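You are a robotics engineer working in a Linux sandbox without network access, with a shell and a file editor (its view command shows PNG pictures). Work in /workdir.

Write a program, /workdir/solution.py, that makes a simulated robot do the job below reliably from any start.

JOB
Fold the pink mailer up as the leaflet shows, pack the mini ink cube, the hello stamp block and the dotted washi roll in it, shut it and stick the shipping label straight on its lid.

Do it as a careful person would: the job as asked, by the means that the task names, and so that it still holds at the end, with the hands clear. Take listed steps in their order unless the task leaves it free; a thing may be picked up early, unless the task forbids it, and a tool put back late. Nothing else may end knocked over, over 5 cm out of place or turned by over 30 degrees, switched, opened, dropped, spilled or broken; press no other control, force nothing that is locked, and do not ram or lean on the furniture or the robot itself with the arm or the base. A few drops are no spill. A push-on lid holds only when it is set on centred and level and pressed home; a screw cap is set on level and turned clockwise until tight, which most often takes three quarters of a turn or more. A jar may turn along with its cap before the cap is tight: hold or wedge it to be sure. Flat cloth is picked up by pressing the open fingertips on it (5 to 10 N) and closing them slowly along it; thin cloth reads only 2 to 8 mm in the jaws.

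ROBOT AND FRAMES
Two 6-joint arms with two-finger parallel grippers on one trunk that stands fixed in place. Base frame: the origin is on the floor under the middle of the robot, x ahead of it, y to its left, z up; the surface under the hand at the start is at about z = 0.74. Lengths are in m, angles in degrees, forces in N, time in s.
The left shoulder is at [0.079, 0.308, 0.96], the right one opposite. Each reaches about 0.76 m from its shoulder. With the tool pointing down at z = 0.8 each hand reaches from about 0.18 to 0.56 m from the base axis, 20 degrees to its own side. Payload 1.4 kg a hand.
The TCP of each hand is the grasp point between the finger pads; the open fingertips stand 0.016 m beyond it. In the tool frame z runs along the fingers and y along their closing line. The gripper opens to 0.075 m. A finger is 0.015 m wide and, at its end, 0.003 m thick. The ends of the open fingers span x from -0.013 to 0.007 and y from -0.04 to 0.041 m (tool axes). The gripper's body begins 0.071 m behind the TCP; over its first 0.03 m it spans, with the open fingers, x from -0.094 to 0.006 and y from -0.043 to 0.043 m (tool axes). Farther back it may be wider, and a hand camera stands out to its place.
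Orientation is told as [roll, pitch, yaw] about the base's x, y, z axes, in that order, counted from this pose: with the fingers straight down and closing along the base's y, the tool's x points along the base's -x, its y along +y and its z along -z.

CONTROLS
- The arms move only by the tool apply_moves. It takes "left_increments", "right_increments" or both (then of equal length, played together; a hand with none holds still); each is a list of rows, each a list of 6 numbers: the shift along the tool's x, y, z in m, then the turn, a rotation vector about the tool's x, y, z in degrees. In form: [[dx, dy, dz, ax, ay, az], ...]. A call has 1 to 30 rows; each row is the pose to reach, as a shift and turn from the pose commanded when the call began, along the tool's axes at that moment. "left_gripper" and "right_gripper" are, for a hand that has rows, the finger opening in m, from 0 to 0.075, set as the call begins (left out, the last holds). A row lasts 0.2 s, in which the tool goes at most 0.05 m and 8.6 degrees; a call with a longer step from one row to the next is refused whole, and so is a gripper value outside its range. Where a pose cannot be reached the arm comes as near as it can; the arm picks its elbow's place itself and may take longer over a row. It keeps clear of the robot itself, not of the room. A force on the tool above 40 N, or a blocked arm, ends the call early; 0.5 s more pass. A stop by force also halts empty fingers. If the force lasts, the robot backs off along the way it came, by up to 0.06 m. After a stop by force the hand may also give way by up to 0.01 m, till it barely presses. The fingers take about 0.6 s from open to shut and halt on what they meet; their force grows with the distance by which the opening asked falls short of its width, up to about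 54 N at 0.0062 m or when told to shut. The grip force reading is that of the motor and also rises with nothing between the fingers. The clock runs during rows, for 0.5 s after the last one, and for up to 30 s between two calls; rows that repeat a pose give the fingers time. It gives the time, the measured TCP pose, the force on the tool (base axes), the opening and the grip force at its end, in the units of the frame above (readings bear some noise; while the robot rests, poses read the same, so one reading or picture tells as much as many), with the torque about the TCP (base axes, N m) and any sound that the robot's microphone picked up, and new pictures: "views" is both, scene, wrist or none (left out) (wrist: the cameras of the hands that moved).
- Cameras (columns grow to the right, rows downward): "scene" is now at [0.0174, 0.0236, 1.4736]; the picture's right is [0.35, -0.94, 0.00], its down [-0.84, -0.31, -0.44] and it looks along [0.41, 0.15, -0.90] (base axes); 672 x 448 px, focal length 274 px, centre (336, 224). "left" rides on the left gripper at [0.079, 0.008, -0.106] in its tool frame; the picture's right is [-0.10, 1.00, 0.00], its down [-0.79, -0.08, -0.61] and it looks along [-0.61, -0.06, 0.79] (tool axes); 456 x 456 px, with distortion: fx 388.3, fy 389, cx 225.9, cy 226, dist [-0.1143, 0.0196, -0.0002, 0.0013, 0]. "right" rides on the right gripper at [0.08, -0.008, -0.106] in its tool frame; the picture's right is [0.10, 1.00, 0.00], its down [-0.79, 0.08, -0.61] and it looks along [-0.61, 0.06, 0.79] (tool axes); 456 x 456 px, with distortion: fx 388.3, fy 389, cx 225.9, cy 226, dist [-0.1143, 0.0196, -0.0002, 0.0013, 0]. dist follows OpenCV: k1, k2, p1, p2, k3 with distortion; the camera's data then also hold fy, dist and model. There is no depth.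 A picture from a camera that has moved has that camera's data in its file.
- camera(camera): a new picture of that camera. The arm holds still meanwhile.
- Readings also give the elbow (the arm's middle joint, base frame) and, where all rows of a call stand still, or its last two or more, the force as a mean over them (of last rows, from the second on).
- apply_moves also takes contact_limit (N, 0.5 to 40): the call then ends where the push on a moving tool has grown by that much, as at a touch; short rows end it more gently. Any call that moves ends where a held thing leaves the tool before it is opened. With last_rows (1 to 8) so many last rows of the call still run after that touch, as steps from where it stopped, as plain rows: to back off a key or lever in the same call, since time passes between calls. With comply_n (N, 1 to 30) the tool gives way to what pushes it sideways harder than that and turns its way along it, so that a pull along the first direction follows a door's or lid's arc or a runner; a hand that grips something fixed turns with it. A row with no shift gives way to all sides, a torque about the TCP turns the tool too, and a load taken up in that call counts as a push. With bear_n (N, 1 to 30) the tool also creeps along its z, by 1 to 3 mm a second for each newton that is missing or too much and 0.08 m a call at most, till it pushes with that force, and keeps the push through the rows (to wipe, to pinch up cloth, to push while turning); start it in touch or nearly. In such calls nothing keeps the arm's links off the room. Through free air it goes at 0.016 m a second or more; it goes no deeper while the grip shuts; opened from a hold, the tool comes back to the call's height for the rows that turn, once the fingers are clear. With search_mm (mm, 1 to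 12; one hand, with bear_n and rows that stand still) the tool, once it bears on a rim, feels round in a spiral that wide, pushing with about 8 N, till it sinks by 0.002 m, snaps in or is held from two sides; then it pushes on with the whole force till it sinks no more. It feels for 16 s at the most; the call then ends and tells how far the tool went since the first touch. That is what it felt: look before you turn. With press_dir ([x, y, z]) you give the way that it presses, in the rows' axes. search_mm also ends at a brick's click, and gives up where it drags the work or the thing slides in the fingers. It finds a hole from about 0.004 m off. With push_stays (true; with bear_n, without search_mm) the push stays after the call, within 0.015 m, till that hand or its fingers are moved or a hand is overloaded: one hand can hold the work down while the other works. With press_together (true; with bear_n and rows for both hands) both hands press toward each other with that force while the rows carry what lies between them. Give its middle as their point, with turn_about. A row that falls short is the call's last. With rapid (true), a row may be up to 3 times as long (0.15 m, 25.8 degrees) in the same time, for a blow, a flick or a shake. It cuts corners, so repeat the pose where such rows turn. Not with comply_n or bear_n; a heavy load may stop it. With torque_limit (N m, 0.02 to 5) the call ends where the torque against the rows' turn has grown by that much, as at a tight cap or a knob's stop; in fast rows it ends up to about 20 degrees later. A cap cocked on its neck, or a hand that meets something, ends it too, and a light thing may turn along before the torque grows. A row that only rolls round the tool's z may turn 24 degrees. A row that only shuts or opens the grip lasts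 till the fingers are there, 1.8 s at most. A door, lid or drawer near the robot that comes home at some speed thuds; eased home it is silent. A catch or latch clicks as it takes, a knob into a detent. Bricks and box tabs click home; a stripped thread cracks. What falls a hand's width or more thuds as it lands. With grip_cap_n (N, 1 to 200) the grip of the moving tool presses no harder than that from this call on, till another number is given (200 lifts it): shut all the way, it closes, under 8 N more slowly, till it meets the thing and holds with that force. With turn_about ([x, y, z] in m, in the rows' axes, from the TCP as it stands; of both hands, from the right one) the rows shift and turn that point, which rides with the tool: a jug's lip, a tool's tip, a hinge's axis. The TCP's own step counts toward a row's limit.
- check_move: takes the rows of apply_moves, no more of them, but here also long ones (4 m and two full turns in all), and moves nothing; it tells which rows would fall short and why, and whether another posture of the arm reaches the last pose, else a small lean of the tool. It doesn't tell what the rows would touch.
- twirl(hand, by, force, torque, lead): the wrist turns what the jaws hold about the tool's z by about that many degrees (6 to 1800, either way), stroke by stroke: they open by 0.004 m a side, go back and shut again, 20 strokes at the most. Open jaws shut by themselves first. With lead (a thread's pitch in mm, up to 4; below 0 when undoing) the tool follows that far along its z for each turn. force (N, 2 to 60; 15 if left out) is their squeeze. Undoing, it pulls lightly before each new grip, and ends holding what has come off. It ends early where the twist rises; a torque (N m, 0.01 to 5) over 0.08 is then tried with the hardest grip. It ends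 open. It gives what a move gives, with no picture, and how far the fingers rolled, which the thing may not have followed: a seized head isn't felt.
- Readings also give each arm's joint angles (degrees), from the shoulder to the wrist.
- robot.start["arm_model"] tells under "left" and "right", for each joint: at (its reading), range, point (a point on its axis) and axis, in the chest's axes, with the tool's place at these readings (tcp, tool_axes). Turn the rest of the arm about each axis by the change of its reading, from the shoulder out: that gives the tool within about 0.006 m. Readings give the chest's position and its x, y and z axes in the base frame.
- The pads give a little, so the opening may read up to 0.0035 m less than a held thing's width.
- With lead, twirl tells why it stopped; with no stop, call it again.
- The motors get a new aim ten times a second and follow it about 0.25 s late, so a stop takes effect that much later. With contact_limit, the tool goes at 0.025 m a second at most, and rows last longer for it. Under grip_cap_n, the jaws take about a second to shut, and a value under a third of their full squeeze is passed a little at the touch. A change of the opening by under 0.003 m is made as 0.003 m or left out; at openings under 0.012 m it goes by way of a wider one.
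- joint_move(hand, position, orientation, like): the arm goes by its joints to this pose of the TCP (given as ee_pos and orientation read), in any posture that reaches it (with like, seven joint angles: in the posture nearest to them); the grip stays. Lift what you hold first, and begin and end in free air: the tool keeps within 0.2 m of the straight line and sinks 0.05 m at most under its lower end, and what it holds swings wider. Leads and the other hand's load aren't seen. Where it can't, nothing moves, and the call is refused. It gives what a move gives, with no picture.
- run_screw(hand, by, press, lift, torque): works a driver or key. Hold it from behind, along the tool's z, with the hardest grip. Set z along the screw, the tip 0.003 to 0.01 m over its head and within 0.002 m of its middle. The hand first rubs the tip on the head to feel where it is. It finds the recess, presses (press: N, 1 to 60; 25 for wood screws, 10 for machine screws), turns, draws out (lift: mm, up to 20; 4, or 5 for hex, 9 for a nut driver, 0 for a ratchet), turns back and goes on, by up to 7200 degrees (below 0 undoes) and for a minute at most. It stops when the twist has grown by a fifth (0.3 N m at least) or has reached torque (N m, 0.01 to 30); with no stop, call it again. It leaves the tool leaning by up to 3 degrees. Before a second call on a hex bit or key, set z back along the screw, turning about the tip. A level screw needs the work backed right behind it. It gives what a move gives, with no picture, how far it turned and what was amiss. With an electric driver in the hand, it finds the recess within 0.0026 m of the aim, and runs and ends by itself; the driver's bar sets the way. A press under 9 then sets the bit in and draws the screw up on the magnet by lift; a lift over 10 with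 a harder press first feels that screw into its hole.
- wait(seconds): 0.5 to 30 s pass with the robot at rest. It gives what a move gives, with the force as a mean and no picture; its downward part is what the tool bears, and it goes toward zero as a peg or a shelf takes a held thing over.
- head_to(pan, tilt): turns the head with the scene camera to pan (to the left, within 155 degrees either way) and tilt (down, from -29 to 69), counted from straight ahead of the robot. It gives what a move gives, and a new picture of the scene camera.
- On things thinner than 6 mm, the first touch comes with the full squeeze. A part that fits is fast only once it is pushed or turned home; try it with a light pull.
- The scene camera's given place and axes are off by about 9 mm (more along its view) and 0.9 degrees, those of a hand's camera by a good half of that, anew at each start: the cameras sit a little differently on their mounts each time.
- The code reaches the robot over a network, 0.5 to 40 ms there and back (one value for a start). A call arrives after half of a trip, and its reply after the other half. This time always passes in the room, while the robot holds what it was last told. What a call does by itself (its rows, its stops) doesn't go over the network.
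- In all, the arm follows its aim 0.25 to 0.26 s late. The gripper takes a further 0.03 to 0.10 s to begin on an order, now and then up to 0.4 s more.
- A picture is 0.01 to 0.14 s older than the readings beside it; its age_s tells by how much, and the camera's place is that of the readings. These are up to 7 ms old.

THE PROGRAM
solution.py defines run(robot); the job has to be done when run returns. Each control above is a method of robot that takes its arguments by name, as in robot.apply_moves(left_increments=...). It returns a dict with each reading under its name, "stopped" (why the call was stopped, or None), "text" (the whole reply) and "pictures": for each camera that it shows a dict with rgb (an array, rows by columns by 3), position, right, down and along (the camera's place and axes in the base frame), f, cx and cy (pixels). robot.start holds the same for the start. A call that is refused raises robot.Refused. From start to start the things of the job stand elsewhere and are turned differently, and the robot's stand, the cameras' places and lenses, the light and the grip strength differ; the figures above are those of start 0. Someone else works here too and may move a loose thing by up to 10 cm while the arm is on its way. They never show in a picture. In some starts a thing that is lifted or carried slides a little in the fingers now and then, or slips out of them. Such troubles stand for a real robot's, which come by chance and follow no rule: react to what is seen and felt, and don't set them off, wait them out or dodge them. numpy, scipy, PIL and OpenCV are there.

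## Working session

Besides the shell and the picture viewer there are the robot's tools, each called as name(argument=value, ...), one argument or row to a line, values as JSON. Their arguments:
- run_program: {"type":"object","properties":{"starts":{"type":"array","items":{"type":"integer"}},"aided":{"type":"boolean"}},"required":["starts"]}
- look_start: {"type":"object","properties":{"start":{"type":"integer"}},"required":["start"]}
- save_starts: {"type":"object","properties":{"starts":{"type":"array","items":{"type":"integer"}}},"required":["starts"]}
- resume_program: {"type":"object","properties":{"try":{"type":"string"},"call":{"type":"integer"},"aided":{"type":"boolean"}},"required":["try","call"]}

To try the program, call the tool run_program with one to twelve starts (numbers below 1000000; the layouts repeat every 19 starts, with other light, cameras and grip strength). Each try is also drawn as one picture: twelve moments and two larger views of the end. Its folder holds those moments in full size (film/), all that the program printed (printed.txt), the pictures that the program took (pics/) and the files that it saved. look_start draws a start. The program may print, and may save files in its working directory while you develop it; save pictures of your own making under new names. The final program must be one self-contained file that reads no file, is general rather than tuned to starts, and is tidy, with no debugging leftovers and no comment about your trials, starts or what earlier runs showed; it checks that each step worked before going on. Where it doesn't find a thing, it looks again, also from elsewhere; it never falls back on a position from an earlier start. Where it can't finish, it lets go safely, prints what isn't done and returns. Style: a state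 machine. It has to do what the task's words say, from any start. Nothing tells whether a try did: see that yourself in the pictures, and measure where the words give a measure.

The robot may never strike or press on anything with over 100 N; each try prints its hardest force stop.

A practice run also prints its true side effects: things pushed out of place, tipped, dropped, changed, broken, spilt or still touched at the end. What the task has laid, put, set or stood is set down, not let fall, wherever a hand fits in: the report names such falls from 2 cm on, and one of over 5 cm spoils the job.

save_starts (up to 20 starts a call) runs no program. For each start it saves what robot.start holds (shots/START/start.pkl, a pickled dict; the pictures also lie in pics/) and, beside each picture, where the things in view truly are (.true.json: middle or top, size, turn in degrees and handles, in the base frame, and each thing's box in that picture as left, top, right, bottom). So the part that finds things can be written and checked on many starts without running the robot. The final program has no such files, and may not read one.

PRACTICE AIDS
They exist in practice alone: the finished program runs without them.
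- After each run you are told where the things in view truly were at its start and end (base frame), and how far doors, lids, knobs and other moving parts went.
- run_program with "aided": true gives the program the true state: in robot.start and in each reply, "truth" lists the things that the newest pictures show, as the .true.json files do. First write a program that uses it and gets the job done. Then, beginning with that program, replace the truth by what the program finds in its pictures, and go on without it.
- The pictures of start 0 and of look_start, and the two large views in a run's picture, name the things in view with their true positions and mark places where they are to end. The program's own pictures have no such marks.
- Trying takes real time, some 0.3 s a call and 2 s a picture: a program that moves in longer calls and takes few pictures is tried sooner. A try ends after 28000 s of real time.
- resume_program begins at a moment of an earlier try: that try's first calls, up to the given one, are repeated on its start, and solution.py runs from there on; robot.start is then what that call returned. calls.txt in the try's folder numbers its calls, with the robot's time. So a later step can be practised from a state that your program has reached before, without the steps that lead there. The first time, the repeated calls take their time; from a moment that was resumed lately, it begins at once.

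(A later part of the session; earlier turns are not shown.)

View /workdir/tmp/m.png

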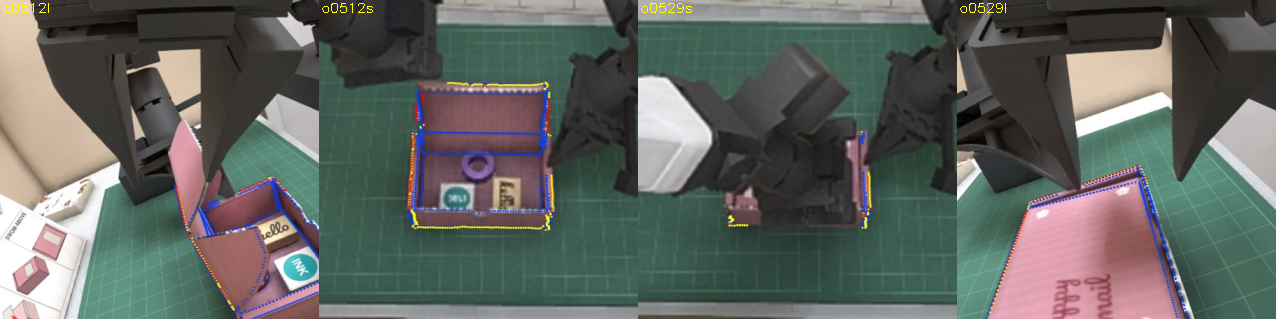

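```bash
cd /workdir && sed -i 's/builtins.print/print/' dev/ft.py && dev/py dev/ft.py 76 536 white; cat > dev/ru.py <<'E'
# ru.py RUN[:FROM:TO]... : redo the saved tracker updates
from mv import *
out=[]
for s in sys.argv[1:]:
    r,a,b=(s.split(':')+['0','9999'])[:3] if ':' not in s else s.split(':')
    for f in sorted(glob.glob(rundir(r)+'/u*.pkl')):
        n=int(f[-8:-4])
        if not int(a)<=n<=int(b): continue
        D=pickle.load(open(f,'rb')); tr=unplain(D['tr']); m=[t for t in D['truth'] or [] if t['name']=='pink mailer']
        tr.update(unplain(D['views']),*D['a'],**D['k']); e=plan_of(tr.box)-(m[0]['centre'][0]*1e3,m[0]['centre'][1]*1e3,m[0]['yaw']+90) if m else np.full(3,np.nan)
        out.append((n,tr.agreement(),*e))
o=np.array(out); print(' '.join(f'{n:.0f}:{100*g:.0f}' for n,g in o[:,:2])); print('mean',np.nanmean(o[:,2:],0),'max',np.nanmax(np.abs(o[:,2:]),0))
E
dev/py dev/ru.py 76; dev/py - <<'E'
from ed import *
redef("def first_hit(", '''def first_hit(poses, eye, points, skip=None):
    """Where the sight lines to the points first meet card, as a share of their length; each may skip a panel."""
    nearest = np.full(len(points), np.inf)
    for name, pose in poses.items():
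        back = inverse(pose)
        start, ends = place(back, eye), place(back, points)
        share = (CARD / 2 - start[2]) / (ends[:, 2] - start[2] + 1e-9)
        hit = (share > 0) & (skip != name) & PANELS[name].covers(start[:2] + share[:, None] * (ends - start)[:, :2])
        nearest[hit] = np.minimum(nearest[hit], share[hit])
    return nearest
''')
sub('''        if len(keep):
            beside = eye + view.rays(pixels[keep] + 3 * normal[keep])
            keep = keep[np.isinf(first_hit(poses, eye, beside))]
''','''        keep = keep[~np.isin(self.NAMES[panel[keep]], [name for name in self.locked if name.endswith(INSIDE)])]
        for step in (3, 0.6):
            if len(keep):
                beside = eye + view.rays(pixels[keep] + step * normal[keep])
                keep = keep[np.isinf(first_hit(poses, eye, beside, self.NAMES[panel[keep]] if step < 1 else None))]
''')
sub("NAMES = list(PANELS)","NAMES = np.array(list(PANELS))")
sub('''SPRUNG_SIDE = {''','''INSIDE = ("ear", "inner", "wing", "flap")  # the panels that end up hidden
SPRUNG_SIDE = {''')
sub('''        self.tracker.expect("flap", 90, 2)
        self.measure(lid=90)
        require(self.angle("lid") > 86, "the lid does not stay shut")
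''','''        self.tracker.lock({"flap": 89, "left wing": 90, "right wing": 90})
        self.worker.stand_by()
        self.measure(lid=90)
        require(self.angle("lid") > 86, "the lid does not stay shut")
        self.tracker.lock({"back": 91, "lid": 91})
''')
sub('''            hand.go(pose(1, depth), gap=17)
            hand.pinch(35)
''','''            for _ in range(3):
                hand.go(pose(1, depth), gap=17, push=(0, 1, 2))
                hand.pinch(35)
                if hand.gap() < 10.5:
                    break
''')
sub("room.travel(name, pose(-45, 35, style), 30)","room.travel(name, pose(-58, 62, style), 30)")
E
dev/py dev/build.py lib;  dev/py dev/ru.py 76
```

```text
spot [ 564.1 -311.3   75. ] False False
293:97 307:95 333:81 342:77 356:75 371:77 385:79 402:77 416:77 433:78 437:82 446:84 453:73 462:79 471:77 478:76 481:68 494:73 502:72 512:67 529:70
mean [-0.5  0.5 -0.7] max [2.3 2.2 1.1]
293:97 307:96 333:93 342:95 356:89 371:95 385:94 402:96 416:94 433:95 437:91 446:94 453:85 462:92 471:94 478:93 481:86 494:89 502:89 512:89 529:87
mean [-0.5  0.4 -0.7] max [2.9 1.8 1.3]
```

```bash
cd /workdir && dev/py - <<'E'
from ed import *
redef("    def spot(", '''    def spot(self, view, hidden, mat, level):
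        """Roughly where on the mat the picture shows a patch of the thing's colour and size, or None."""
        xs, ys = (np.arange(-half - 10, half + 10, 2.0) for half in MAT)
        points = place(mat, lattice(xs, ys, [level + self.height])).reshape(len(xs), len(ys), 3)
        tinted = view.read(view.tinted(self.tint) * (1 - hidden), points)
        near, wide = (cv2.GaussianBlur(tinted, (0, 0), self.half[1] / k, borderType=cv2.BORDER_CONSTANT) for k in (3, 1))
        ground, shown = (cv2.blur(view.read(image * (1.0 - hidden), points), (60, 60))
                         for image in (sum(map(view.tinted, self.ground)), 1.0))
        share = (near - wide) * np.clip(ground / (0.3 * shown + 0.01), 0, 1) ** 2
        moved = 0 if self.pose is None else norm(points[..., :2] - self.pose[:2, 3])
        best = (share / (1 + moved / 200)).argmax()
        return points.reshape(-1, 3)[best] if share.flat[best] > (0.25 if self.tint == "white" else 0.1) else None
''')
E
dev/py dev/build.py lib; cat > dev/rf.py <<'E'
# rf.py RUN... : redo the saved finds, print those that differ from the log's truth
from mv import *
class Fk: tracker=None
cnt=0
for r in sys.argv[1:]:
  for d in glob.glob('/workdir/runs/%03d_*'%int(r)):
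    L=open(d+'/log.txt').read()
    for f in sorted(glob.glob(d+'/f0*.pkl')):
        D=pickle.load(open(f,'rb')); v=unplain(D['view']); R=Room(Fk); t=D['thing']; n=int(f.split('/')[-1][1:5]); th=[x for x in (R.label,*R.items) if x.tint==t][0]
        if 'self' in D: th.__dict__.update(D['self'])
        ok=th.find(v,*D['a']); m=re.search(rf'\[{n}\] find {t}.*array\(\[(.*)\]\), (\S+),',L); cnt+=1
        if m: T=vec(*map(float,m[1].split(',')[:2]),float(m[2]))
        e=plan_of(th.pose)-T if ok and m else None
        if e is not None: e[2]=wrap(e[2],th.symmetry)*(th.symmetry>20)
        if ok!=bool(m) or e is not None and np.abs(e).max()>5 and n>5: print(d[14:],n,t,v.name,ok,e)
print(cnt,'finds')
E
sed -i "s/dict(view=plain(view),a=a,thing=self.tint)/dict(view=plain(view),a=a,thing=self.tint,self=pre)/; s/^    ok=_find(self,view,\*a,\*\*k)/    pre=dict(self.__dict__); ok=_find(self,view,*a,**k)/" dev/harness.py; dev/py dev/rf.py 67 76; dev/py dev/build.py dev from=76:529 fail=1
```

```text
067_start1 36 white scene True [-1.9  0.7 89.7]
076_start1 371 purple scene True [-10.6   0.4   0. ]
076_start1 402 purple scene True [-11.    1.4  -0. ]
076_start1 433 purple scene True [-11.2   0.6   0. ]
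076_start1 536 white right True [-3.5  0.7 89.3]
27 finds
```

resume_program(
  try="076_start1",
  call=529,
  aided=true,
)

```text
start 1: the program ran to its end; ended at 846 s after 43 calls; force stops 0; side effects: km label is still touched; picture: runs/077_start1/film.png
truly, at the start (base frame, m): pink mailer middle [0.352, 0.001, 0.75], turned -89.0 degrees; mini ink cube middle [0.571, 0.204, 0.758], turned 100.0 degrees; pink mailer inside top [0.356, 0.001, 0.752], turned -89.0 degrees; hello stamp block middle [0.514, 0.273, 0.758], turned 81.0 degrees; dotted washi roll middle [0.395, 0.386, 0.757], turned 137.0 degrees; shipping label middle [0.446, -0.313, 0.824], turned -89.0 degrees; pink mailer right front ear middle [0.277, -0.102, 0.75], turned to -0.0 degrees (shut 90.0, open 0.0); pink mailer front wall middle [0.274, 0.0, 0.75], turned to 0.0 degrees (shut 90.0, open 0.0); pink mailer right outer wall middle [0.353, -0.109, 0.75], turned to 0.0 degrees (shut 90.0, open 0.0); pink mailer right wall top middle [0.354, -0.139, 0.75], turned to -0.0 degrees (shut 90.0, open 0.0); pink mailer right inner wall middle [0.354, -0.168, 0.75], turned to -0.0 degrees (shut 90.0, open 0.0); pink mailer right back ear middle [0.43, -0.1, 0.75], turned to 0.0 degrees (shut 90.0, open 0.0); pink mailer left front ear middle [0.274, 0.102, 0.75], turned to -0.0 degrees (shut 90.0, open 0.0); pink mailer back wall middle [0.43, 0.002, 0.75], turned to -0.0 degrees (shut 90.0, open 0.0); green project mat middle [0.427, 0.002, 0.744], turned -89.0 degrees; pink mailer left inner wall middle [0.35, 0.17, 0.75], turned to -0.0 degrees (shut 90.0, open 0.0)
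truly, at the end (base frame, m): pink mailer middle [0.365, 0.002, 0.75], turned -90.0 degrees; shipping label middle [0.366, -0.018, 0.805], turned -89.0 degrees; pink mailer lid middle [0.365, 0.002, 0.801], turned to 91.5 degrees (shut 90.0, open 0.0); pink mailer back wall middle [0.416, 0.003, 0.777], turned to 91.2 degrees (shut 90.0, open 0.0); pink mailer right wall top middle [0.365, -0.078, 0.804], turned to 82.1 degrees (shut 90.0, open 0.0); pink mailer right lid wing middle [0.366, -0.069, 0.782], turned to 91.8 degrees (shut 90.0, open 0.0); pink mailer right inner wall middle [0.365, -0.074, 0.779], turned to 97.0 degrees (shut 90.0, open 0.0); pink mailer right outer wall middle [0.365, -0.081, 0.777], turned to 89.5 degrees (shut 90.0, open 0.0); pink mailer front wall middle [0.313, 0.002, 0.777], turned to 89.3 degrees (shut 90.0, open 0.0); pink mailer tuck flap middle [0.316, 0.002, 0.776], turned to 88.0 degrees (shut 90.0, open 0.0); green project mat middle [0.427, 0.002, 0.744], turned -89.0 degrees; pink mailer right front ear middle [0.336, -0.078, 0.776], turned to 89.4 degrees (shut 90.0, open 0.0); pink mailer left wall top middle [0.364, 0.083, 0.804], turned to 80.6 degrees (shut 90.0, open 0.0); pink mailer left inner wall middle [0.364, 0.079, 0.779], turned to 98.5 degrees (shut 90.0, open 0.0); pink mailer left outer wall middle [0.364, 0.086, 0.777], turned to 89.5 degrees (shut 90.0, open 0.0); label feeder middle [0.492, -0.312, 0.786], turned -89.0 degrees
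truly, parts that move: pink mailer right front ear turns from 90 (shut) to 0 (open) degrees: -0 at the start, -0 to 93.7 on the way, 89.4 at the end; pink mailer front wall turns from 90 (shut) to 0 (open) degrees: 0 at the start, 0 to 90 on the way, 89.3 at the end; pink mailer right outer wall turns from 90 (shut) to 0 (open) degrees: 0 at the start, 0 to 90.6 on the way, 89.5 at the end; pink mailer right wall top turns from 90 (shut) to 0 (open) degrees: -0 at the start, -0.2 to 99.4 on the way, 82.1 at the end; pink mailer right inner wall turns from 90 (shut) to 0 (open) degrees: -0 at the start, -0 to 109.8 on the way, 97 at the end; pink mailer right back ear turns from 90 (shut) to 0 (open) degrees: 0 at the start, 0 to 93.6 on the way, 89.4 at the end; pink mailer left front ear turns from 90 (shut) to 0 (open) degrees: -0 at the start, -0 to 89.4 on the way, 89.4 at the end; pink mailer back wall turns from 90 (shut) to 0 (open) degrees: -0 at the start, -0 to 91.2 on the way, 91.2 at the end
leave_label: the right hand finds no free way
```

```bash
cd /workdir && dev/lg; W=170 dev/lg 77 529 700 | grep -v "travel\|settle\|press_label" | cut -c1-150 | tail -32
```

```text
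529 take_label;544 lay_label;560 leave_label;!! leave_label: the right hand finds no free way;571 END leave_label;

[572] end  front:89 back:91 lid:92 flap:88 lo:90 lt:81 li:98 lfe:89 ro:90 rt:82 ri:97 rw:92 :T365,2,0 white:366,-18,56,-89 t3
[530] take_label/let_go r[10 -78 57] e[-1.8 0.7 0.2] F[0 -1 0] g0.0 front:89 back:91 lid:92 flap:88 lo:90 lt:81 li:98 lw:93 ro:90 rt:82 ri:97 rfe:90 r
[531] take_label/let_go r[9 -79 75] e[-3.1 0.1 -1.3] F[0 -1 1] g0.0 rfe:89 rbe:89
[535] find white r [ 444.3 -312.9   -0.1] (array([ 447., -313.,   75.]), -89.0, 0)
[536] take_label r[47 -316 71] e[-3.6 -0.4 -3.9] F[-1 1 1] g30.1 
[540] take_label r[62 -315 80] e[-1 0.1 -0.6] F[0 0 0] g30.1 white:447,-313,77,-89
[541] take_label r[58 -316 76] e[-3.2 -0.2 -2.5] F[1 -1 -0] g16.1 white:447,-313,78,-89
[542] take_label r[63 -316 85] e[3.2 -0.4 8.1] F[4 -2 -5] g0.3 white:452,-312,85,-89
[543] take_label r[63 -316 85] e[3.3 -0.4 8.1] F[4 -2 -5] g0.3 
[544] take_label r[72 -315 154] e[-0.3 0 -0.7] F[0 -0 0] g0.3 white:452,-313,134,-89 t53
== 544 lay_label right f0 t=816.4
[545] lay_label r[3 -21 151] e[0.2 -1 -1.4] F[-0 0 0] g0.3 white:383,-19,132,-89 t54
[546] find white s NOT FOUND (array([383., -19., 132.]), -89.0, 54)
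[549] look lrs box [362.2   2.7  -0.2] T365,2,1 agr 0.94 231/110/143 front=89(89) back=89(91) lid=96~4(92) flap=90~5(88) lo=90(90) lt=81(81) li=98(98)
[550] lay_label r[2 -20 117] e[-1.1 -0.1 -0.9] F[1 -0 -0] g0.3 lfe:89 white:381,-17,98,-89 t54
[555] look lrs box [362.5   2.5  -0.1] T365,2,1 agr 0.95 220/92/109 front=88(89) back=89(91) lid=97~5(92) flap=90~6(88) lo=90(90) lt=81(81) li=98(98) 
[556] lay_label r[3 -20 107] e[0.4 0.2 -0.8] F[-0 -0 0] g0.3 white:382,-16,87,-89 t53
[560] lay_label r[-19 -20 65] e[-0.3 -0.2 -0.7] F[0 -0 0] g0.3 :T365,2,0 white:371,-18,66,-89 t1
== 560 leave_label right f0 t=830.2
[563] look ls box [361.3   3.9   0.1] T365,2,0 agr 0.90 54/0 front=88(89) back=89(91) lid=96~6(92) flap=90~6(88) lo=90(90) lt=81(81) li=98(98) lfe=89(
[564] hold_label/press_on l[24 -20 65] e[-0.6 0 0.6] F[0 0 -0] g0.0 
[568] hold_label/press_on l[25 -19 56] e[0 0.9 -0.1] F[-0 -0 -2] g0.0 white:371,-18,65,-89 t3
[569] hold_label/press_on l[25 -20 56] e[-0 0 0.3] F[-0 -0 -14] g0.0 
[570] leave_label r[-21 -22 62] e[0.9 -0.6 -0.5] F[-0 -0 0] g10.1 white:368,-18,61,-89 t3
[571] leave_label r[-75 -22 90] e[1.7 -0.9 2 ] F[-0 0 -0] g10.1 white:366,-18,56,-89 t3
!! leave_label: the right hand finds no free way
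== 571 END leave_label t=845.1
[572] end  front:89 back:91 lid:92 flap:88 lo:90 lt:81 li:98 lfe:89 ro:90 rt:82 ri:97 rw:92 :T365,2,0 white:366,-18,56,-89 t3
```

```bash
cd /workdir && dev/py - <<'E'
from ed import *
sub('''        self.worker.stand_by()
        self.swap_roles()
        return "press_label"''','''        return "press_label"''')
sub('''        hand.approach(pose(31, 0, 25))''','''        self.helper.stand_by()
        hand.approach(pose(31, 0, 25))''')
E
cat > dev/lg <<'E'
#!/bin/bash
# lg RUN[.START] [FROM TO] : log lines of calls FROM..TO;  without a range: troubles (S=1: all states)
r=${1%.*}; s=$([[ $1 == *.* ]] && echo start${1#*.} || echo '*')
for d in /workdir/runs/$(printf %03d $((10#$r)))_$s; do
if [ -z "$2" ]; then echo -n "${d##*start}: "; if [ -n "$S" ]; then grep -E '^(==|!!)|Error' $d/log.txt; else grep -E '^(==|!!)|Error' $d/log.txt | grep -B1 -E '^!!|Error' | grep -v '^--'; fi | sed -E 's/^== //; s/ (l|r)(eft|ight) f0/ \1/; s/ t=([0-9]+)[.0-9]*//; s/^!! [a-z_]+: /!/' | cut -c1-${W:-170} | tr '\n' ';' | cut -c1-1200; echo; [ -n "$E" ] && tail -1 $d/log.txt | cut -c1-330
else awk -v a=$2 -v b=${3:-99999} '{ if (match($0,/^\[[0-9]+\]/)) n=substr($0,2,RLENGTH-2)+0; if (n>=a && n<=b) print }' $d/log.txt | grep -E "${G:-.}" | grep -vE "${V:-settle}" | sed -E 's/^(\[[0-9]+\] )[a-z_]+\//\1/' | cut -c1-${W:-170}; fi; done; true
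E
sed -i "s|^def rundir(r):.*|def rundir(r): r=str(r); return glob.glob('/workdir/runs/%03d_%s'%(int(r.split('.')[0]),'start'+r.split('.')[1] if '.' in r else '*'))[0]|" dev/mv.py
sed -i "s|runs/{int(r):03d}_\*/c|runs/{int(r.split(\".\")[0]):03d}_{\"start\"+r.split(\".\")[1] if \".\" in r else \"*\"}/c|" dev/build.py
dev/py dev/build.py dev fail=3
```

```text
(no output)
```

run_program(
  starts=[97,98,100,101,103,104],
  aided=true,
)

```text
start 97: the program ran to its end; ended at 93 s after 49 calls; force stops 0; side effects: none; picture: runs/078_start97/film.png
truly, at the start (base frame, m): pink mailer middle [0.341, 0.043, 0.75], turned -93.0 degrees; mini ink cube middle [0.498, 0.384, 0.758], turned -16.0 degrees; pink mailer inside top [0.345, 0.043, 0.752], turned -93.0 degrees; hello stamp block middle [0.541, 0.198, 0.758], turned -128.0 degrees; dotted washi roll middle [0.28, 0.331, 0.757], turned 128.0 degrees; shipping label middle [0.396, -0.226, 0.824], turned -89.0 degrees; pink mailer right front ear middle [0.26, -0.055, 0.75], turned to -0.0 degrees (shut 90.0, open 0.0); pink mailer right outer wall middle [0.336, -0.067, 0.75], turned to 0.0 degrees (shut 90.0, open 0.0); pink mailer right wall top middle [0.335, -0.097, 0.75], turned to -0.0 degrees (shut 90.0, open 0.0); pink mailer left inner wall middle [0.349, 0.212, 0.75], turned to -0.0 degrees (shut 90.0, open 0.0); pink mailer front wall middle [0.263, 0.047, 0.75], turned to 0.0 degrees (shut 90.0, open 0.0); pink mailer right inner wall middle [0.333, -0.125, 0.75], turned to -0.0 degrees (shut 90.0, open 0.0); pink mailer left wall top middle [0.348, 0.183, 0.75], turned to -0.0 degrees (shut 90.0, open 0.0); pink mailer right back ear middle [0.413, -0.063, 0.75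], turned to 0.0 degrees (shut 90.0, open 0.0); pink mailer left outer wall middle [0.346, 0.153, 0.75], turned to 0.0 degrees (shut 90.0, open 0.0); pink mailer left front ear middle [0.269, 0.149, 0.75], turned to -0.0 degrees (shut 90.0, open 0.0)
truly, at the end (base frame, m): pink mailer middle [0.341, 0.043, 0.75], turned -93.0 degrees; mini ink cube middle [0.498, 0.384, 0.758], turned -16.0 degrees; pink mailer inside top [0.345, 0.043, 0.752], turned -93.0 degrees; hello stamp block middle [0.541, 0.198, 0.758], turned -128.0 degrees; dotted washi roll middle [0.28, 0.331, 0.757], turned 128.0 degrees; shipping label middle [0.396, -0.226, 0.824], turned -89.0 degrees; pink mailer right wall top middle [0.335, -0.097, 0.75], turned to -0.0 degrees (shut 90.0, open 0.0); pink mailer right outer wall middle [0.336, -0.067, 0.75], turned to 0.0 degrees (shut 90.0, open 0.0); pink mailer right inner wall middle [0.333, -0.125, 0.75], turned to -0.0 degrees (shut 90.0, open 0.0); pink mailer right back ear middle [0.413, -0.063, 0.75], turned to 0.0 degrees (shut 90.0, open 0.0); pink mailer right front ear middle [0.26, -0.055, 0.75], turned to -0.0 degrees (shut 90.0, open 0.0); pink mailer right lid wing middle [0.492, -0.055, 0.75], turned to 0.0 degrees (shut 90.0, open 0.0); pink mailer back wall middle [0.419, 0.04, 0.75], turned to -0.0 degrees (shut 90.0, open 0.0); label feeder middle [0.442, -0.225, 0.786], turned -89.0 degrees; pink mailer front wall middle [0.263, 0.047, 0.75], turned to 0.0 degrees (shut 90.0, open 0.0); green project mat middle [0.374, 0.088, 0.744], turned -89.0 degrees
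truly, parts that move: pink mailer right front ear turns from 90 (shut) to 0 (open) degrees: -0 at the start, -0 to -0 on the way, -0 at the end; pink mailer right outer wall turns from 90 (shut) to 0 (open) degrees: 0 at the start, 0 to 0 on the way, 0 at the end; pink mailer right wall top turns from 90 (shut) to 0 (open) degrees: -0 at the start, -0 to -0 on the way, -0 at the end; pink mailer left inner wall turns from 90 (shut) to 0 (open) degrees: -0 at the start, -0 to -0 on the way, -0 at the end; pink mailer front wall turns from 90 (shut) to 0 (open) degrees: 0 at the start, 0 to 0 on the way, 0 at the end; pink mailer right inner wall turns from 90 (shut) to 0 (open) degrees: -0 at the start, -0 to -0 on the way, -0 at the end; pink mailer left wall top turns from 90 (shut) to 0 (open) degrees: -0 at the start, -0 to -0 on the way, -0 at the end; pink mailer right back ear turns from 90 (shut) to 0 (open) degrees: 0 at the start, 0 to 0 on the way, 0 at the end
calibrate: a move was cut short (stopped in row 4 (right hand): the arm was blocked; the commanded pose is now the measured one)
calibrate: the right hand finds no free way
calibrate: the right hand finds no free way

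start 98: the program ran to its end; ended at 624 s after 453 calls; force stops 0; side effects: km box front is still touched; km box right side is still touched; km box right inner is still touched; picture: runs/078_start98/film.png
truly, at the start (base frame, m): pink mailer middle [0.244, 0.058, 0.75], turned -89.0 degrees; mini ink cube middle [0.448, 0.404, 0.758], turned -136.0 degrees; pink mailer inside top [0.248, 0.058, 0.752], turned -89.0 degrees; hello stamp block middle [0.343, 0.413, 0.758], turned -12.0 degrees; dotted washi roll middle [0.476, 0.325, 0.757], turned -48.0 degrees; shipping label middle [0.339, -0.256, 0.824], turned -89.0 degrees; pink mailer right outer wall middle [0.246, -0.052, 0.75], turned to 0.0 degrees (shut 90.0, open 0.0); pink mailer right back ear middle [0.322, -0.044, 0.75], turned to 0.0 degrees (shut 90.0, open 0.0); pink mailer right wall top middle [0.246, -0.082, 0.75], turned to -0.0 degrees (shut 90.0, open 0.0); pink mailer right inner wall middle [0.247, -0.111, 0.75], turned to -0.0 degrees (shut 90.0, open 0.0); pink mailer back wall middle [0.322, 0.059, 0.75], turned to -0.0 degrees (shut 90.0, open 0.0); green project mat middle [0.319, 0.059, 0.744], turned -89.0 degrees; pink mailer right lid wing middle [0.401, -0.031, 0.75], turned to 0.0 degrees (shut 90.0, open 0.0); pink mailer front wall middle [0.167, 0.057, 0.75], turned to 0.0 degrees (shut 90.0, open 0.0); pink mailer lid middle [0.399, 0.06, 0.75], turned to -0.0 degrees (shut 90.0, open 0.0); pink mailer left inner wall middle [0.242, 0.226, 0.75], turned to -0.0 degrees (shut 90.0, open 0.0)
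truly, at the end (base frame, m): pink mailer middle [0.36, 0.069, 0.75], turned -91.0 degrees; pink mailer inside top [0.364, 0.069, 0.752], turned -91.0 degrees; hello stamp block middle [0.343, 0.413, 0.758], turned -12.0 degrees; shipping label middle [0.339, -0.256, 0.824], turned -89.0 degrees; pink mailer right inner wall middle [0.359, 0.017, 0.814], turned to 4.6 degrees (shut 90.0, open 0.0); pink mailer right wall top middle [0.359, -0.01, 0.805], turned to 67.2 degrees (shut 90.0, open 0.0); pink mailer right front ear middle [0.329, -0.009, 0.776], turned to 93.4 degrees (shut 90.0, open 0.0); pink mailer front wall middle [0.308, 0.07, 0.777], turned to 89.0 degrees (shut 90.0, open 0.0); pink mailer right outer wall middle [0.359, -0.014, 0.777], turned to 90.6 degrees (shut 90.0, open 0.0); pink mailer left wall top middle [0.361, 0.149, 0.804], turned to 81.4 degrees (shut 90.0, open 0.0); pink mailer left inner wall middle [0.361, 0.145, 0.779], turned to 97.8 degrees (shut 90.0, open 0.0); pink mailer left outer wall middle [0.361, 0.153, 0.777], turned to 89.5 degrees (shut 90.0, open 0.0); pink mailer right back ear middle [0.388, -0.01, 0.776], turned to 94.6 degrees (shut 90.0, open 0.0); green project mat middle [0.319, 0.059, 0.744], turned -89.0 degrees; pink mailer right lid wing middle [0.412, -0.023, 0.854], turned to 0.0 degrees (shut 90.0, open 0.0); pink mailer lid middle [0.413, 0.068, 0.853], turned to 0.5 degrees (shut 90.0, open 0.0)
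truly, parts that move: pink mailer right outer wall turns from 90 (shut) to 0 (open) degrees: 0 at the start, 0 to 90.6 on the way, 90.6 at the end; pink mailer right back ear turns from 90 (shut) to 0 (open) degrees: 0 at the start, -10 to 159.2 on the way, 94.6 at the end; pink mailer right wall top turns from 90 (shut) to 0 (open) degrees: -0 at the start, -0.2 to 85.4 on the way, 67.2 at the end; pink mailer right inner wall turns from 90 (shut) to 0 (open) degrees: -0 at the start, -0 to 14.1 on the way, 4.6 at the end; pink mailer back wall turns from 90 (shut) to 0 (open) degrees: -0 at the start, -0.1 to 146.9 on the way, 88.6 at the end; pink mailer right lid wing turns from 90 (shut) to 0 (open) degrees: 0 at the start, 0 to 0 on the way, 0 at the end; pink mailer front wall turns from 90 (shut) to 0 (open) degrees: 0 at the start, -0.1 to 89.1 on the way, 89 at the end; pink mailer lid turns from 90 (shut) to 0 (open) degrees: -0 at the start, -0.1 to 11.1 on the way, 0.5 at the end
square_up: the mailer does not look as expected
square_up: the mailer does not look as expected
side_wall: the inner wall does not go down

start 100: the program ran to its end; ended at 438 s after 317 calls; force stops 0; side effects: km box right inner is still touched; picture: runs/078_start100/film.png
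truly, at the start (base frame, m): pink mailer middle [0.287, -0.031, 0.75], turned -90.0 degrees; mini ink cube middle [0.496, 0.133, 0.758], turned -40.0 degrees; pink mailer inside top [0.291, -0.031, 0.752], turned -90.0 degrees; hello stamp block middle [0.27, 0.34, 0.758], turned 53.0 degrees; dotted washi roll middle [0.304, 0.22, 0.757], turned 138.0 degrees; shipping label middle [0.378, -0.345, 0.824], turned -90.0 degrees; pink mailer right outer wall middle [0.287, -0.141, 0.75], turned to 0.0 degrees (shut 90.0, open 0.0); pink mailer right back ear middle [0.364, -0.133, 0.75], turned to 0.0 degrees (shut 90.0, open 0.0); pink mailer right wall top middle [0.287, -0.17, 0.75], turned to -0.0 degrees (shut 90.0, open 0.0); pink mailer back wall middle [0.365, -0.03, 0.75], turned to -0.0 degrees (shut 90.0, open 0.0); green project mat middle [0.362, -0.03, 0.744], turned -90.0 degrees; pink mailer left inner wall middle [0.287, 0.138, 0.75], turned to -0.0 degrees (shut 90.0, open 0.0); pink mailer right inner wall middle [0.287, -0.199, 0.75], turned to -0.0 degrees (shut 90.0, open 0.0); pink mailer right front ear middle [0.211, -0.133, 0.75], turned to -0.0 degrees (shut 90.0, open 0.0); pink mailer right lid wing middle [0.442, -0.121, 0.75], turned to 0.0 degrees (shut 90.0, open 0.0); pink mailer left wall top middle [0.287, 0.109, 0.75], turned to -0.0 degrees (shut 90.0, open 0.0)
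truly, at the end (base frame, m): pink mailer middle [0.363, -0.026, 0.751], turned -91.0 degrees; mini ink cube middle [0.49, 0.231, 0.758], turned 0.0 degrees; pink mailer inside top [0.367, -0.026, 0.752], turned -91.0 degrees; hello stamp block middle [0.27, 0.34, 0.758], turned 53.0 degrees; dotted washi roll middle [0.408, 0.218, 0.757], turned 143.0 degrees; pink mailer right inner wall middle [0.359, -0.195, 0.75], turned to 0.2 degrees (shut 90.0, open 0.0); pink mailer right wall top middle [0.359, -0.166, 0.75], turned to -0.2 degrees (shut 90.0, open 0.0); pink mailer right outer wall middle [0.36, -0.136, 0.751], turned to -0.0 degrees (shut 90.0, open 0.0); pink mailer left back ear middle [0.439, 0.074, 0.762], turned to 0.0 degrees (shut 90.0, open 0.0); pink mailer right front ear middle [0.289, -0.127, 0.766], turned to 0.1 degrees (shut 90.0, open 0.0); pink mailer left inner wall middle [0.367, 0.143, 0.751], turned to -0.0 degrees (shut 90.0, open 0.0); pink mailer left wall top middle [0.366, 0.114, 0.751], turned to -0.0 degrees (shut 90.0, open 0.0); pink mailer left lid wing middle [0.51, 0.061, 0.796], turned to 0.2 degrees (shut 90.0, open 0.0); pink mailer left outer wall middle [0.366, 0.084, 0.751], turned to 0.1 degrees (shut 90.0, open 0.0); pink mailer right back ear middle [0.434, -0.13, 0.762], turned to 0.0 degrees (shut 90.0, open 0.0); pink mailer left front ear middle [0.307, 0.055, 0.784], turned to 89.1 degrees (shut 90.0, open 0.0)
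truly, parts that move: pink mailer right outer wall turns from 90 (shut) to 0 (open) degrees: 0 at the start, -0.3 to 0 on the way, -0 at the end; pink mailer right back ear turns from 90 (shut) to 0 (open) degrees: 0 at the start, 0 to 0 on the way, 0 at the end; pink mailer right wall top turns from 90 (shut) to 0 (open) degrees: -0 at the start, -0.2 to -0 on the way, -0.2 at the end; pink mailer back wall turns from 90 (shut) to 0 (open) degrees: -0 at the start, -0.1 to 68.6 on the way, 26.2 at the end; pink mailer left inner wall turns from 90 (shut) to 0 (open) degrees: -0 at the start, -0 to -0 on the way, -0 at the end; pink mailer right inner wall turns from 90 (shut) to 0 (open) degrees: -0 at the start, -0 to 0.4 on the way, 0.2 at the end; pink mailer right front ear turns from 90 (shut) to 0 (open) degrees: -0 at the start, -0 to 0.1 on the way, 0.1 at the end; pink mailer right lid wing turns from 90 (shut) to 0 (open) degrees: 0 at the start, 0 to 0 on the way, 0 at the end
raise_lid: the lid did not come off the mat
stand_back: the back wall does not stand
stand_back: the back wall does not stand

start 101: the program ran to its end; ended at 379 s after 245 calls; force stops 0; side effects: km box right inner is still touched; picture: runs/078_start101/film.png
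truly, at the start (base frame, m): pink mailer middle [0.377, 0.034, 0.75], turned 155.0 degrees; mini ink cube middle [0.418, 0.385, 0.758], turned -140.0 degrees; pink mailer inside top [0.376, 0.03, 0.752], turned 155.0 degrees; hello stamp block middle [0.264, 0.382, 0.758], turned 72.0 degrees; dotted washi roll middle [0.537, 0.18, 0.757], turned -10.0 degrees; shipping label middle [0.396, -0.29, 0.824], turned -89.0 degrees; pink mailer right back ear middle [0.252, 0.008, 0.75], turned to 0.0 degrees (shut 90.0, open 0.0); pink mailer right lid wing middle [0.229, -0.068, 0.75], turned to 0.0 degrees (shut 90.0, open 0.0); pink mailer back wall middle [0.344, -0.037, 0.75], turned to -0.0 degrees (shut 90.0, open 0.0); pink mailer right outer wall middle [0.278, 0.081, 0.75], turned to 0.0 degrees (shut 90.0, open 0.0); pink mailer right wall top middle [0.251, 0.093, 0.75], turned to -0.0 degrees (shut 90.0, open 0.0); pink mailer lid middle [0.311, -0.106, 0.75], turned to -0.0 degrees (shut 90.0, open 0.0); pink mailer right inner wall middle [0.225, 0.106, 0.75], turned to -0.0 degrees (shut 90.0, open 0.0); green project mat middle [0.374, 0.024, 0.744], turned -89.0 degrees; pink mailer right front ear middle [0.318, 0.147, 0.75], turned to -0.0 degrees (shut 90.0, open 0.0); pink mailer tuck flap middle [0.28, -0.172, 0.75], turned to -0.0 degrees (shut 90.0, open 0.0)
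truly, at the end (base frame, m): pink mailer middle [0.345, 0.038, 0.751], turned -91.0 degrees; mini ink cube middle [0.418, 0.385, 0.758], turned -140.0 degrees; pink mailer inside top [0.349, 0.038, 0.752], turned -91.0 degrees; hello stamp block middle [0.264, 0.382, 0.758], turned 72.0 degrees; dotted washi roll middle [0.533, 0.278, 0.757], turned -12.0 degrees; shipping label middle [0.396, -0.29, 0.824], turned -89.0 degrees; pink mailer right inner wall middle [0.343, -0.131, 0.75], turned to 0.2 degrees (shut 90.0, open 0.0); pink mailer right wall top middle [0.343, -0.102, 0.75], turned to -0.2 degrees (shut 90.0, open 0.0); pink mailer left back ear middle [0.421, 0.139, 0.762], turned to -0.0 degrees (shut 90.0, open 0.0); pink mailer right outer wall middle [0.343, -0.072, 0.751], turned to -0.0 degrees (shut 90.0, open 0.0); pink mailer right front ear middle [0.271, -0.064, 0.765], turned to 0.0 degrees (shut 90.0, open 0.0); pink mailer left inner wall middle [0.348, 0.206, 0.751], turned to -0.0 degrees (shut 90.0, open 0.0); pink mailer left wall top middle [0.347, 0.177, 0.751], turned to -0.0 degrees (shut 90.0, open 0.0); pink mailer left lid wing middle [0.491, 0.126, 0.796], turned to 0.0 degrees (shut 90.0, open 0.0); pink mailer left outer wall middle [0.347, 0.148, 0.751], turned to 0.1 degrees (shut 90.0, open 0.0); pink mailer right back ear middle [0.418, -0.066, 0.761], turned to -0.3 degrees (shut 90.0, open 0.0)
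truly, parts that move: pink mailer right back ear turns from 90 (shut) to 0 (open) degrees: 0 at the start, -0.3 to 0 on the way, -0.3 at the end; pink mailer right lid wing turns from 90 (shut) to 0 (open) degrees: 0 at the start, 0 to 0.1 on the way, 0.1 at the end; pink mailer back wall turns from 90 (shut) to 0 (open) degrees: -0 at the start, -0.1 to 68.6 on the way, 26.1 at the end; pink mailer right outer wall turns from 90 (shut) to 0 (open) degrees: 0 at the start, -0.4 to 0 on the way, -0 at the end; pink mailer right wall top turns from 90 (shut) to 0 (open) degrees: -0 at the start, -0.2 to -0 on the way, -0.2 at the end; pink mailer lid turns from 90 (shut) to 0 (open) degrees: -0 at the start, -0.1 to 11.3 on the way, 0 at the end; pink mailer right inner wall turns from 90 (shut) to 0 (open) degrees: -0 at the start, -0 to 0.4 on the way, 0.2 at the end; pink mailer right front ear turns from 90 (shut) to 0 (open) degrees: -0 at the start, -0 to -0 on the way, 0 at the end
stand_back: the back wall does not stand
stand_back: the back wall does not stand
stand_back: the back wall does not stand

start 103: the program ran to its end; ended at 437 s after 311 calls; force stops 0; side effects: km box right inner is still touched; picture: runs/078_start103/film.png
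truly, at the start (base frame, m): pink mailer middle [0.293, -0.016, 0.75], turned -90.0 degrees; mini ink cube middle [0.407, 0.316, 0.758], turned -170.0 degrees; pink mailer inside top [0.297, -0.016, 0.752], turned -90.0 degrees; hello stamp block middle [0.334, 0.298, 0.758], turned -136.0 degrees; dotted washi roll middle [0.516, 0.162, 0.757], turned -178.0 degrees; shipping label middle [0.383, -0.331, 0.824], turned -90.0 degrees; pink mailer right outer wall middle [0.293, -0.126, 0.75], turned to 0.0 degrees (shut 90.0, open 0.0); pink mailer left inner wall middle [0.292, 0.153, 0.75], turned to -0.0 degrees (shut 90.0, open 0.0); pink mailer right front ear middle [0.216, -0.118, 0.75], turned to -0.0 degrees (shut 90.0, open 0.0); pink mailer front wall middle [0.215, -0.016, 0.75], turned to 0.0 degrees (shut 90.0, open 0.0); pink mailer left wall top middle [0.292, 0.124, 0.75], turned to -0.0 degrees (shut 90.0, open 0.0); pink mailer right wall top middle [0.293, -0.156, 0.75], turned to -0.0 degrees (shut 90.0, open 0.0); pink mailer left back ear middle [0.369, 0.087, 0.75], turned to 0.0 degrees (shut 90.0, open 0.0); pink mailer left outer wall middle [0.292, 0.094, 0.75], turned to 0.0 degrees (shut 90.0, open 0.0); pink mailer right back ear middle [0.369, -0.118, 0.75], turned to 0.0 degrees (shut 90.0, open 0.0); pink mailer back wall middle [0.371, -0.016, 0.75], turned to -0.0 degrees (shut 90.0, open 0.0)
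truly, at the end (base frame, m): pink mailer middle [0.361, -0.014, 0.75], turned -93.0 degrees; mini ink cube middle [0.407, 0.316, 0.758], turned -170.0 degrees; pink mailer inside top [0.365, -0.014, 0.752], turned -93.0 degrees; hello stamp block middle [0.334, 0.298, 0.758], turned -136.0 degrees; dotted washi roll middle [0.516, 0.227, 0.757], turned -178.0 degrees; pink mailer right inner wall middle [0.351, -0.182, 0.75], turned to 0.1 degrees (shut 90.0, open 0.0); pink mailer right wall top middle [0.353, -0.153, 0.75], turned to -0.1 degrees (shut 90.0, open 0.0); pink mailer right outer wall middle [0.355, -0.123, 0.75], turned to 0.0 degrees (shut 90.0, open 0.0); pink mailer left back ear middle [0.441, 0.084, 0.762], turned to 0.4 degrees (shut 90.0, open 0.0); pink mailer right front ear middle [0.286, -0.112, 0.769], turned to 0.0 degrees (shut 90.0, open 0.0); pink mailer left inner wall middle [0.371, 0.155, 0.751], turned to -0.0 degrees (shut 90.0, open 0.0); pink mailer left wall top middle [0.37, 0.126, 0.751], turned to -0.0 degrees (shut 90.0, open 0.0); pink mailer left lid wing middle [0.511, 0.069, 0.796], turned to 0.1 degrees (shut 90.0, open 0.0); pink mailer left outer wall middle [0.368, 0.096, 0.751], turned to 0.1 degrees (shut 90.0, open 0.0); pink mailer right back ear middle [0.429, -0.12, 0.762], turned to 0.0 degrees (shut 90.0, open 0.0); pink mailer left front ear middle [0.313, 0.069, 0.784], turned to 89.7 degrees (shut 90.0, open 0.0)
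truly, parts that move: pink mailer right outer wall turns from 90 (shut) to 0 (open) degrees: 0 at the start, -0.4 to 0.3 on the way, 0 at the end; pink mailer left inner wall turns from 90 (shut) to 0 (open) degrees: -0 at the start, -0 to -0 on the way, -0 at the end; pink mailer right front ear turns from 90 (shut) to 0 (open) degrees: -0 at the start, -0.1 to 0.1 on the way, 0 at the end; pink mailer front wall turns from 90 (shut) to 0 (open) degrees: 0 at the start, -0.1 to 84.1 on the way, 46.1 at the end; pink mailer left wall top turns from 90 (shut) to 0 (open) degrees: -0 at the start, -0 to -0 on the way, -0 at the end; pink mailer right wall top turns from 90 (shut) to 0 (open) degrees: -0 at the start, -0.2 to -0 on the way, -0.1 at the end; pink mailer left back ear turns from 90 (shut) to 0 (open) degrees: 0 at the start, 0 to 0.4 on the way, 0.4 at the end; pink mailer left outer wall turns from 90 (shut) to 0 (open) degrees: 0 at the start, -0.1 to 0.1 on the way, 0.1 at the end
lift_front: the front wall does not stay up
stand_back: the back wall does not stand
stand_back: the back wall does not stand

start 104: the program ran to its end; ended at 422 s after 281 calls; force stops 0; side effects: km box right inner is still touched; picture: runs/078_start104/film.png
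truly, at the start (base frame, m): pink mailer middle [0.394, 0.002, 0.75], turned -89.0 degrees; mini ink cube middle [0.301, 0.192, 0.758], turned -7.0 degrees; pink mailer inside top [0.398, 0.002, 0.752], turned -89.0 degrees; hello stamp block middle [0.609, 0.216, 0.758], turned 114.0 degrees; dotted washi roll middle [0.438, 0.296, 0.757], turned -146.0 degrees; shipping label middle [0.489, -0.312, 0.824], turned -89.0 degrees; pink mailer right front ear middle [0.319, -0.101, 0.75], turned to -0.0 degrees (shut 90.0, open 0.0); pink mailer right outer wall middle [0.396, -0.108, 0.75], turned to 0.0 degrees (shut 90.0, open 0.0); pink mailer right wall top middle [0.396, -0.138, 0.75], turned to -0.0 degrees (shut 90.0, open 0.0); pink mailer front wall middle [0.317, 0.001, 0.75], turned to 0.0 degrees (shut 90.0, open 0.0); pink mailer right inner wall middle [0.397, -0.167, 0.75], turned to -0.0 degrees (shut 90.0, open 0.0); pink mailer right back ear middle [0.472, -0.099, 0.75], turned to 0.0 degrees (shut 90.0, open 0.0); pink mailer back wall middle [0.473, 0.003, 0.75], turned to -0.0 degrees (shut 90.0, open 0.0); green project mat middle [0.469, 0.003, 0.744], turned -89.0 degrees; pink mailer left front ear middle [0.316, 0.103, 0.75], turned to -0.0 degrees (shut 90.0, open 0.0); pink mailer left outer wall middle [0.393, 0.112, 0.75], turned to 0.0 degrees (shut 90.0, open 0.0)
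truly, at the end (base frame, m): pink mailer middle [0.348, 0.013, 0.751], turned -91.0 degrees; mini ink cube middle [0.351, 0.287, 0.758], turned 0.0 degrees; pink mailer inside top [0.352, 0.013, 0.752], turned -91.0 degrees; hello stamp block middle [0.613, 0.268, 0.758], turned -180.0 degrees; dotted washi roll middle [0.438, 0.296, 0.757], turned -146.0 degrees; shipping label middle [0.49, -0.312, 0.824], turned -89.0 degrees; pink mailer right inner wall middle [0.345, -0.156, 0.75], turned to 0.2 degrees (shut 90.0, open 0.0); pink mailer right wall top middle [0.345, -0.127, 0.75], turned to 0.0 degrees (shut 90.0, open 0.0); pink mailer left back ear middle [0.411, 0.113, 0.774], turned to -17.5 degrees (shut 90.0, open 0.0); pink mailer right outer wall middle [0.346, -0.097, 0.751], turned to -0.3 degrees (shut 90.0, open 0.0); pink mailer left inner wall middle [0.35, 0.182, 0.751], turned to -0.0 degrees (shut 90.0, open 0.0); pink mailer left wall top middle [0.35, 0.153, 0.751], turned to 0.0 degrees (shut 90.0, open 0.0); pink mailer left lid wing middle [0.419, 0.103, 0.853], turned to -0.0 degrees (shut 90.0, open 0.0); pink mailer right front ear middle [0.274, -0.088, 0.765], turned to 0.0 degrees (shut 90.0, open 0.0); pink mailer left outer wall middle [0.349, 0.123, 0.751], turned to 0.2 degrees (shut 90.0, open 0.0); pink mailer right back ear middle [0.408, -0.089, 0.774], turned to -16.7 degrees (shut 90.0, open 0.0)
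truly, parts that move: pink mailer right front ear turns from 90 (shut) to 0 (open) degrees: -0 at the start, -0 to -0 on the way, 0 at the end; pink mailer right outer wall turns from 90 (shut) to 0 (open) degrees: 0 at the start, -0.3 to 0 on the way, -0.3 at the end; pink mailer right wall top turns from 90 (shut) to 0 (open) degrees: -0 at the start, -0.2 to -0 on the way, 0 at the end; pink mailer front wall turns from 90 (shut) to 0 (open) degrees: 0 at the start, 0 to 68 on the way, 36.1 at the end; pink mailer right inner wall turns from 90 (shut) to 0 (open) degrees: -0 at the start, -0 to 0.4 on the way, 0.2 at the end; pink mailer right back ear turns from 90 (shut) to 0 (open) degrees: 0 at the start, -16.7 to 0 on the way, -16.7 at the end; pink mailer back wall turns from 90 (shut) to 0 (open) degrees: -0 at the start, -0 to 151.1 on the way, 80.2 at the end; pink mailer left front ear turns from 90 (shut) to 0 (open) degrees: -0 at the start, -0 to 152.9 on the way, 89.9 at the end
stand_back: the back wall does not stand
stand_back: the back wall does not stand
first_back_ear: a back ear does not stay in
```

```bash
cd /workdir; ls runs | tail -6; dev/lg 78
```

```text
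078_start100
078_start101
078_start103
078_start104
078_start97
078_start98
100: 131 raise_lid l;!the lid did not come off the mat;255 stand_back l;!the back wall does not stand;285 stand_back left f1;!the back wall does not stand;

101: 150 stand_back l;!the back wall does not stand;180 stand_back left f1;!the back wall does not stand;212 stand_back left f2;!the back wall does not stand;

103: 200 lift_front l;!the front wall does not stay up;250 stand_back l;!the back wall does not stand;279 stand_back left f1;!the back wall does not stand;

104: 175 stand_back l;!the back wall does not stand;205 stand_back left f1;!the back wall does not stand;270 first_back_ear l;!a back ear does not stay in;

97: 5 calibrate l;!a move was cut short (stopped in row 4 (right hand): the arm was blocked; the commanded pose is now the measured one);19 calibrate left f1;!the right hand finds no free way;44 calibrate left f2;!the right hand finds no free way;

98: 151 square_up l;!the mailer does not look as expected;182 square_up left f1;!the mailer does not look as expected;427 side_wall r;!the inner wall does not go down;
```

```bash
cd /workdir && V="settle|travel|press_on|let_go" dev/lg 78.101 156 180; echo;  V="settle|travel|press_on|let_go" dev/lg 78.104 188 240 | grep -E "look|lid|bend" | cut -c1-150
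```

```text
[158] look rs box [349.3  38.3  -0.7] T343,36,-1 agr 0.90 84/274 front=32(36) back=26~2(29) lid=1~2 lo=-1(0) lt=1~2(0) lfe=84~3 ro=-1(0) ri=1~2(0) rfe=1~2(0)
[168] look ls box [349.4  38.1  -0.7] T343,36,-1 agr 0.93 0/269 front=32(36) back=26~2(27) lid=1~2(0) lo=-1 lt=1~2 lfe=83~3 ro=-1(-0) ri=1~2(0) rfe=1(0)
[169] get_behind_lid l[219 53 45] e[-1 -0 -1.1] F[-0 0 0] g0.0 
[171] bend_back_wall_over l[-61 53 122] e[-0.7 0.7 0.8] F[0 -0 -0] g0.0 front:35 rt:0 :T344,36,-1 z1 t0
[172] bend_back_wall_over l[29 41 35] e[0.2 0.8 -0.3] F[-0 -1 -0] g0.0 front:33 back:26
[173] bend_back_wall_over l[6 55 5] e[-14.7 15.1 -20.3] F[-0 -1 -3] g0.0 front:35 ro:0 :T344,36,-1
[175] bend_back_wall_over l[57 41 48] e[-0.8 0.9 -0.3] F[0 -1 -0] g0.0 front:33 :T344,36,-1 z1 t0
[176] bend_back_wall_over l[74 40 48] e[-0.3 -0.2 -0.4] F[-0 -0 -0] g0.0 
[177] bend_back_wall_over l[73 149 48] e[-1.2 -0.6 0.1] F[0 -0 -0] g0.0 front:34 back:25
[180] look lrs box [349.8  38.2  -0.7] T344,36,-1 z1 t0 agr 0.87 114/50/269 front=32(34) back=24(25) lid=1 lo=-1(0) lt=1~2(0) lfe=82~3 ro=-2(-0) ri=1~2(0) rfe=1(0) rbe=-1
!! stand_back: the back wall does not stand
== 180 stand_back left f1 t=278.8

[193] look ls box [348.4  11.3  -1.4] T347,12,-1 agr 0.92 0/297 front=37~2(38) back=26(27) lt=1~2 lfe=88~6
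[194] get_behind_lid l[219 54 47] e[-0.7 1.2 1 ] F[1 -0 -1] g0.0 
[196] bend_back_wall_over l[-62 52 120] e[-1.5 0.4 -0.4] F[0 0 0] g0.0 front:36 back:24 :T347,12,-1 z1 t0
[197] bend_back_wall_over l[28 41 35] e[-1.3 1.1 -0.1] F[0 -1 -0] g0.0 back:26
[198] bend_back_wall_over l[7 56 3] e[-13.7 15.8 -21.4] F[-0 -1 -3] g0.0 ro:0 :T347,12,-1
[200] bend_back_wall_over l[57 40 48] e[-1 -0 -0.5] F[0 -0 -0] g0.0 :T347,12,-1 z1 t0
[201] bend_back_wall_over l[74 40 48] e[0.1 0.2 -0.5] F[-0 -0 -0] g0.0 
[202] bend_back_wall_over l[74 150 46] e[-0.1 0.1 -2 ] F[-0 -0 0] g0.0 back:24
[205] look lrs box [348.8  10.7  -1.3] T347,12,-1 z1 t0 agr 0.81 99/14/290 front=35~2(36) back=25(24) lfe=85~6 ro=-1(0) rbe=-1(-0) rw=1~2
[215] look rs box [348.3  11.2  -1.3] T347,12,-1 z1 t0 agr 0.92 84/301 front=36(36) back=25(24) flap=-1~2 lfe=82~5 rw=1~2(0)
[225] look ls box [348.5  11.3  -1.3] T347,12,-1 z1 t0 agr 0.94 0/294 front=36~2(36) back=25(24) flap=-1~2(0) lfe=81~4 rw=1~2
[226] get_behind_lid l[219 53 42] e[-1.2 0.1 -1.7] F[-0 0 0] g0.0 
[228] bend_back_wall_over l[-60 52 120] e[0.2 0 -0.5] F[0 1 0] g0.0 back:26 :T347,13,-1 z1 t0
[229] bend_back_wall_over l[29 40 34] e[0.4 0.5 -0.7] F[-0 -0 -0] g0.0 
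[230] bend_back_wall_over l[13 56 4] e[-7.2 15.7 -20.7] F[-2 -1 -5] g0.0 front:38 ro:0 :T347,13,-1
[232] bend_back_wall_over l[57 41 48] e[-0.9 1.2 -0.3] F[0 -1 -0] g0.0 front:37 lid:0 :T347,13,-1 z1 t0
[233] bend_back_wall_over l[74 40 49] e[-0.3 -0.3 0.4] F[-0 -0 -0] g0.0 
[234] bend_back_wall_over l[73 151 47] e[-1.1 0.7 -1.2] F[0 -0 0] g0.0 
[237] look lrs box [348.9  11.3  -1.2] T347,13,-1 z1 t0 agr 0.82 100/5/294 front=36~2(37) back=25(26) lid=1 flap=-1~2 lfe=80~4 ro=-1(-0) rbe=-1(-0) rw
```

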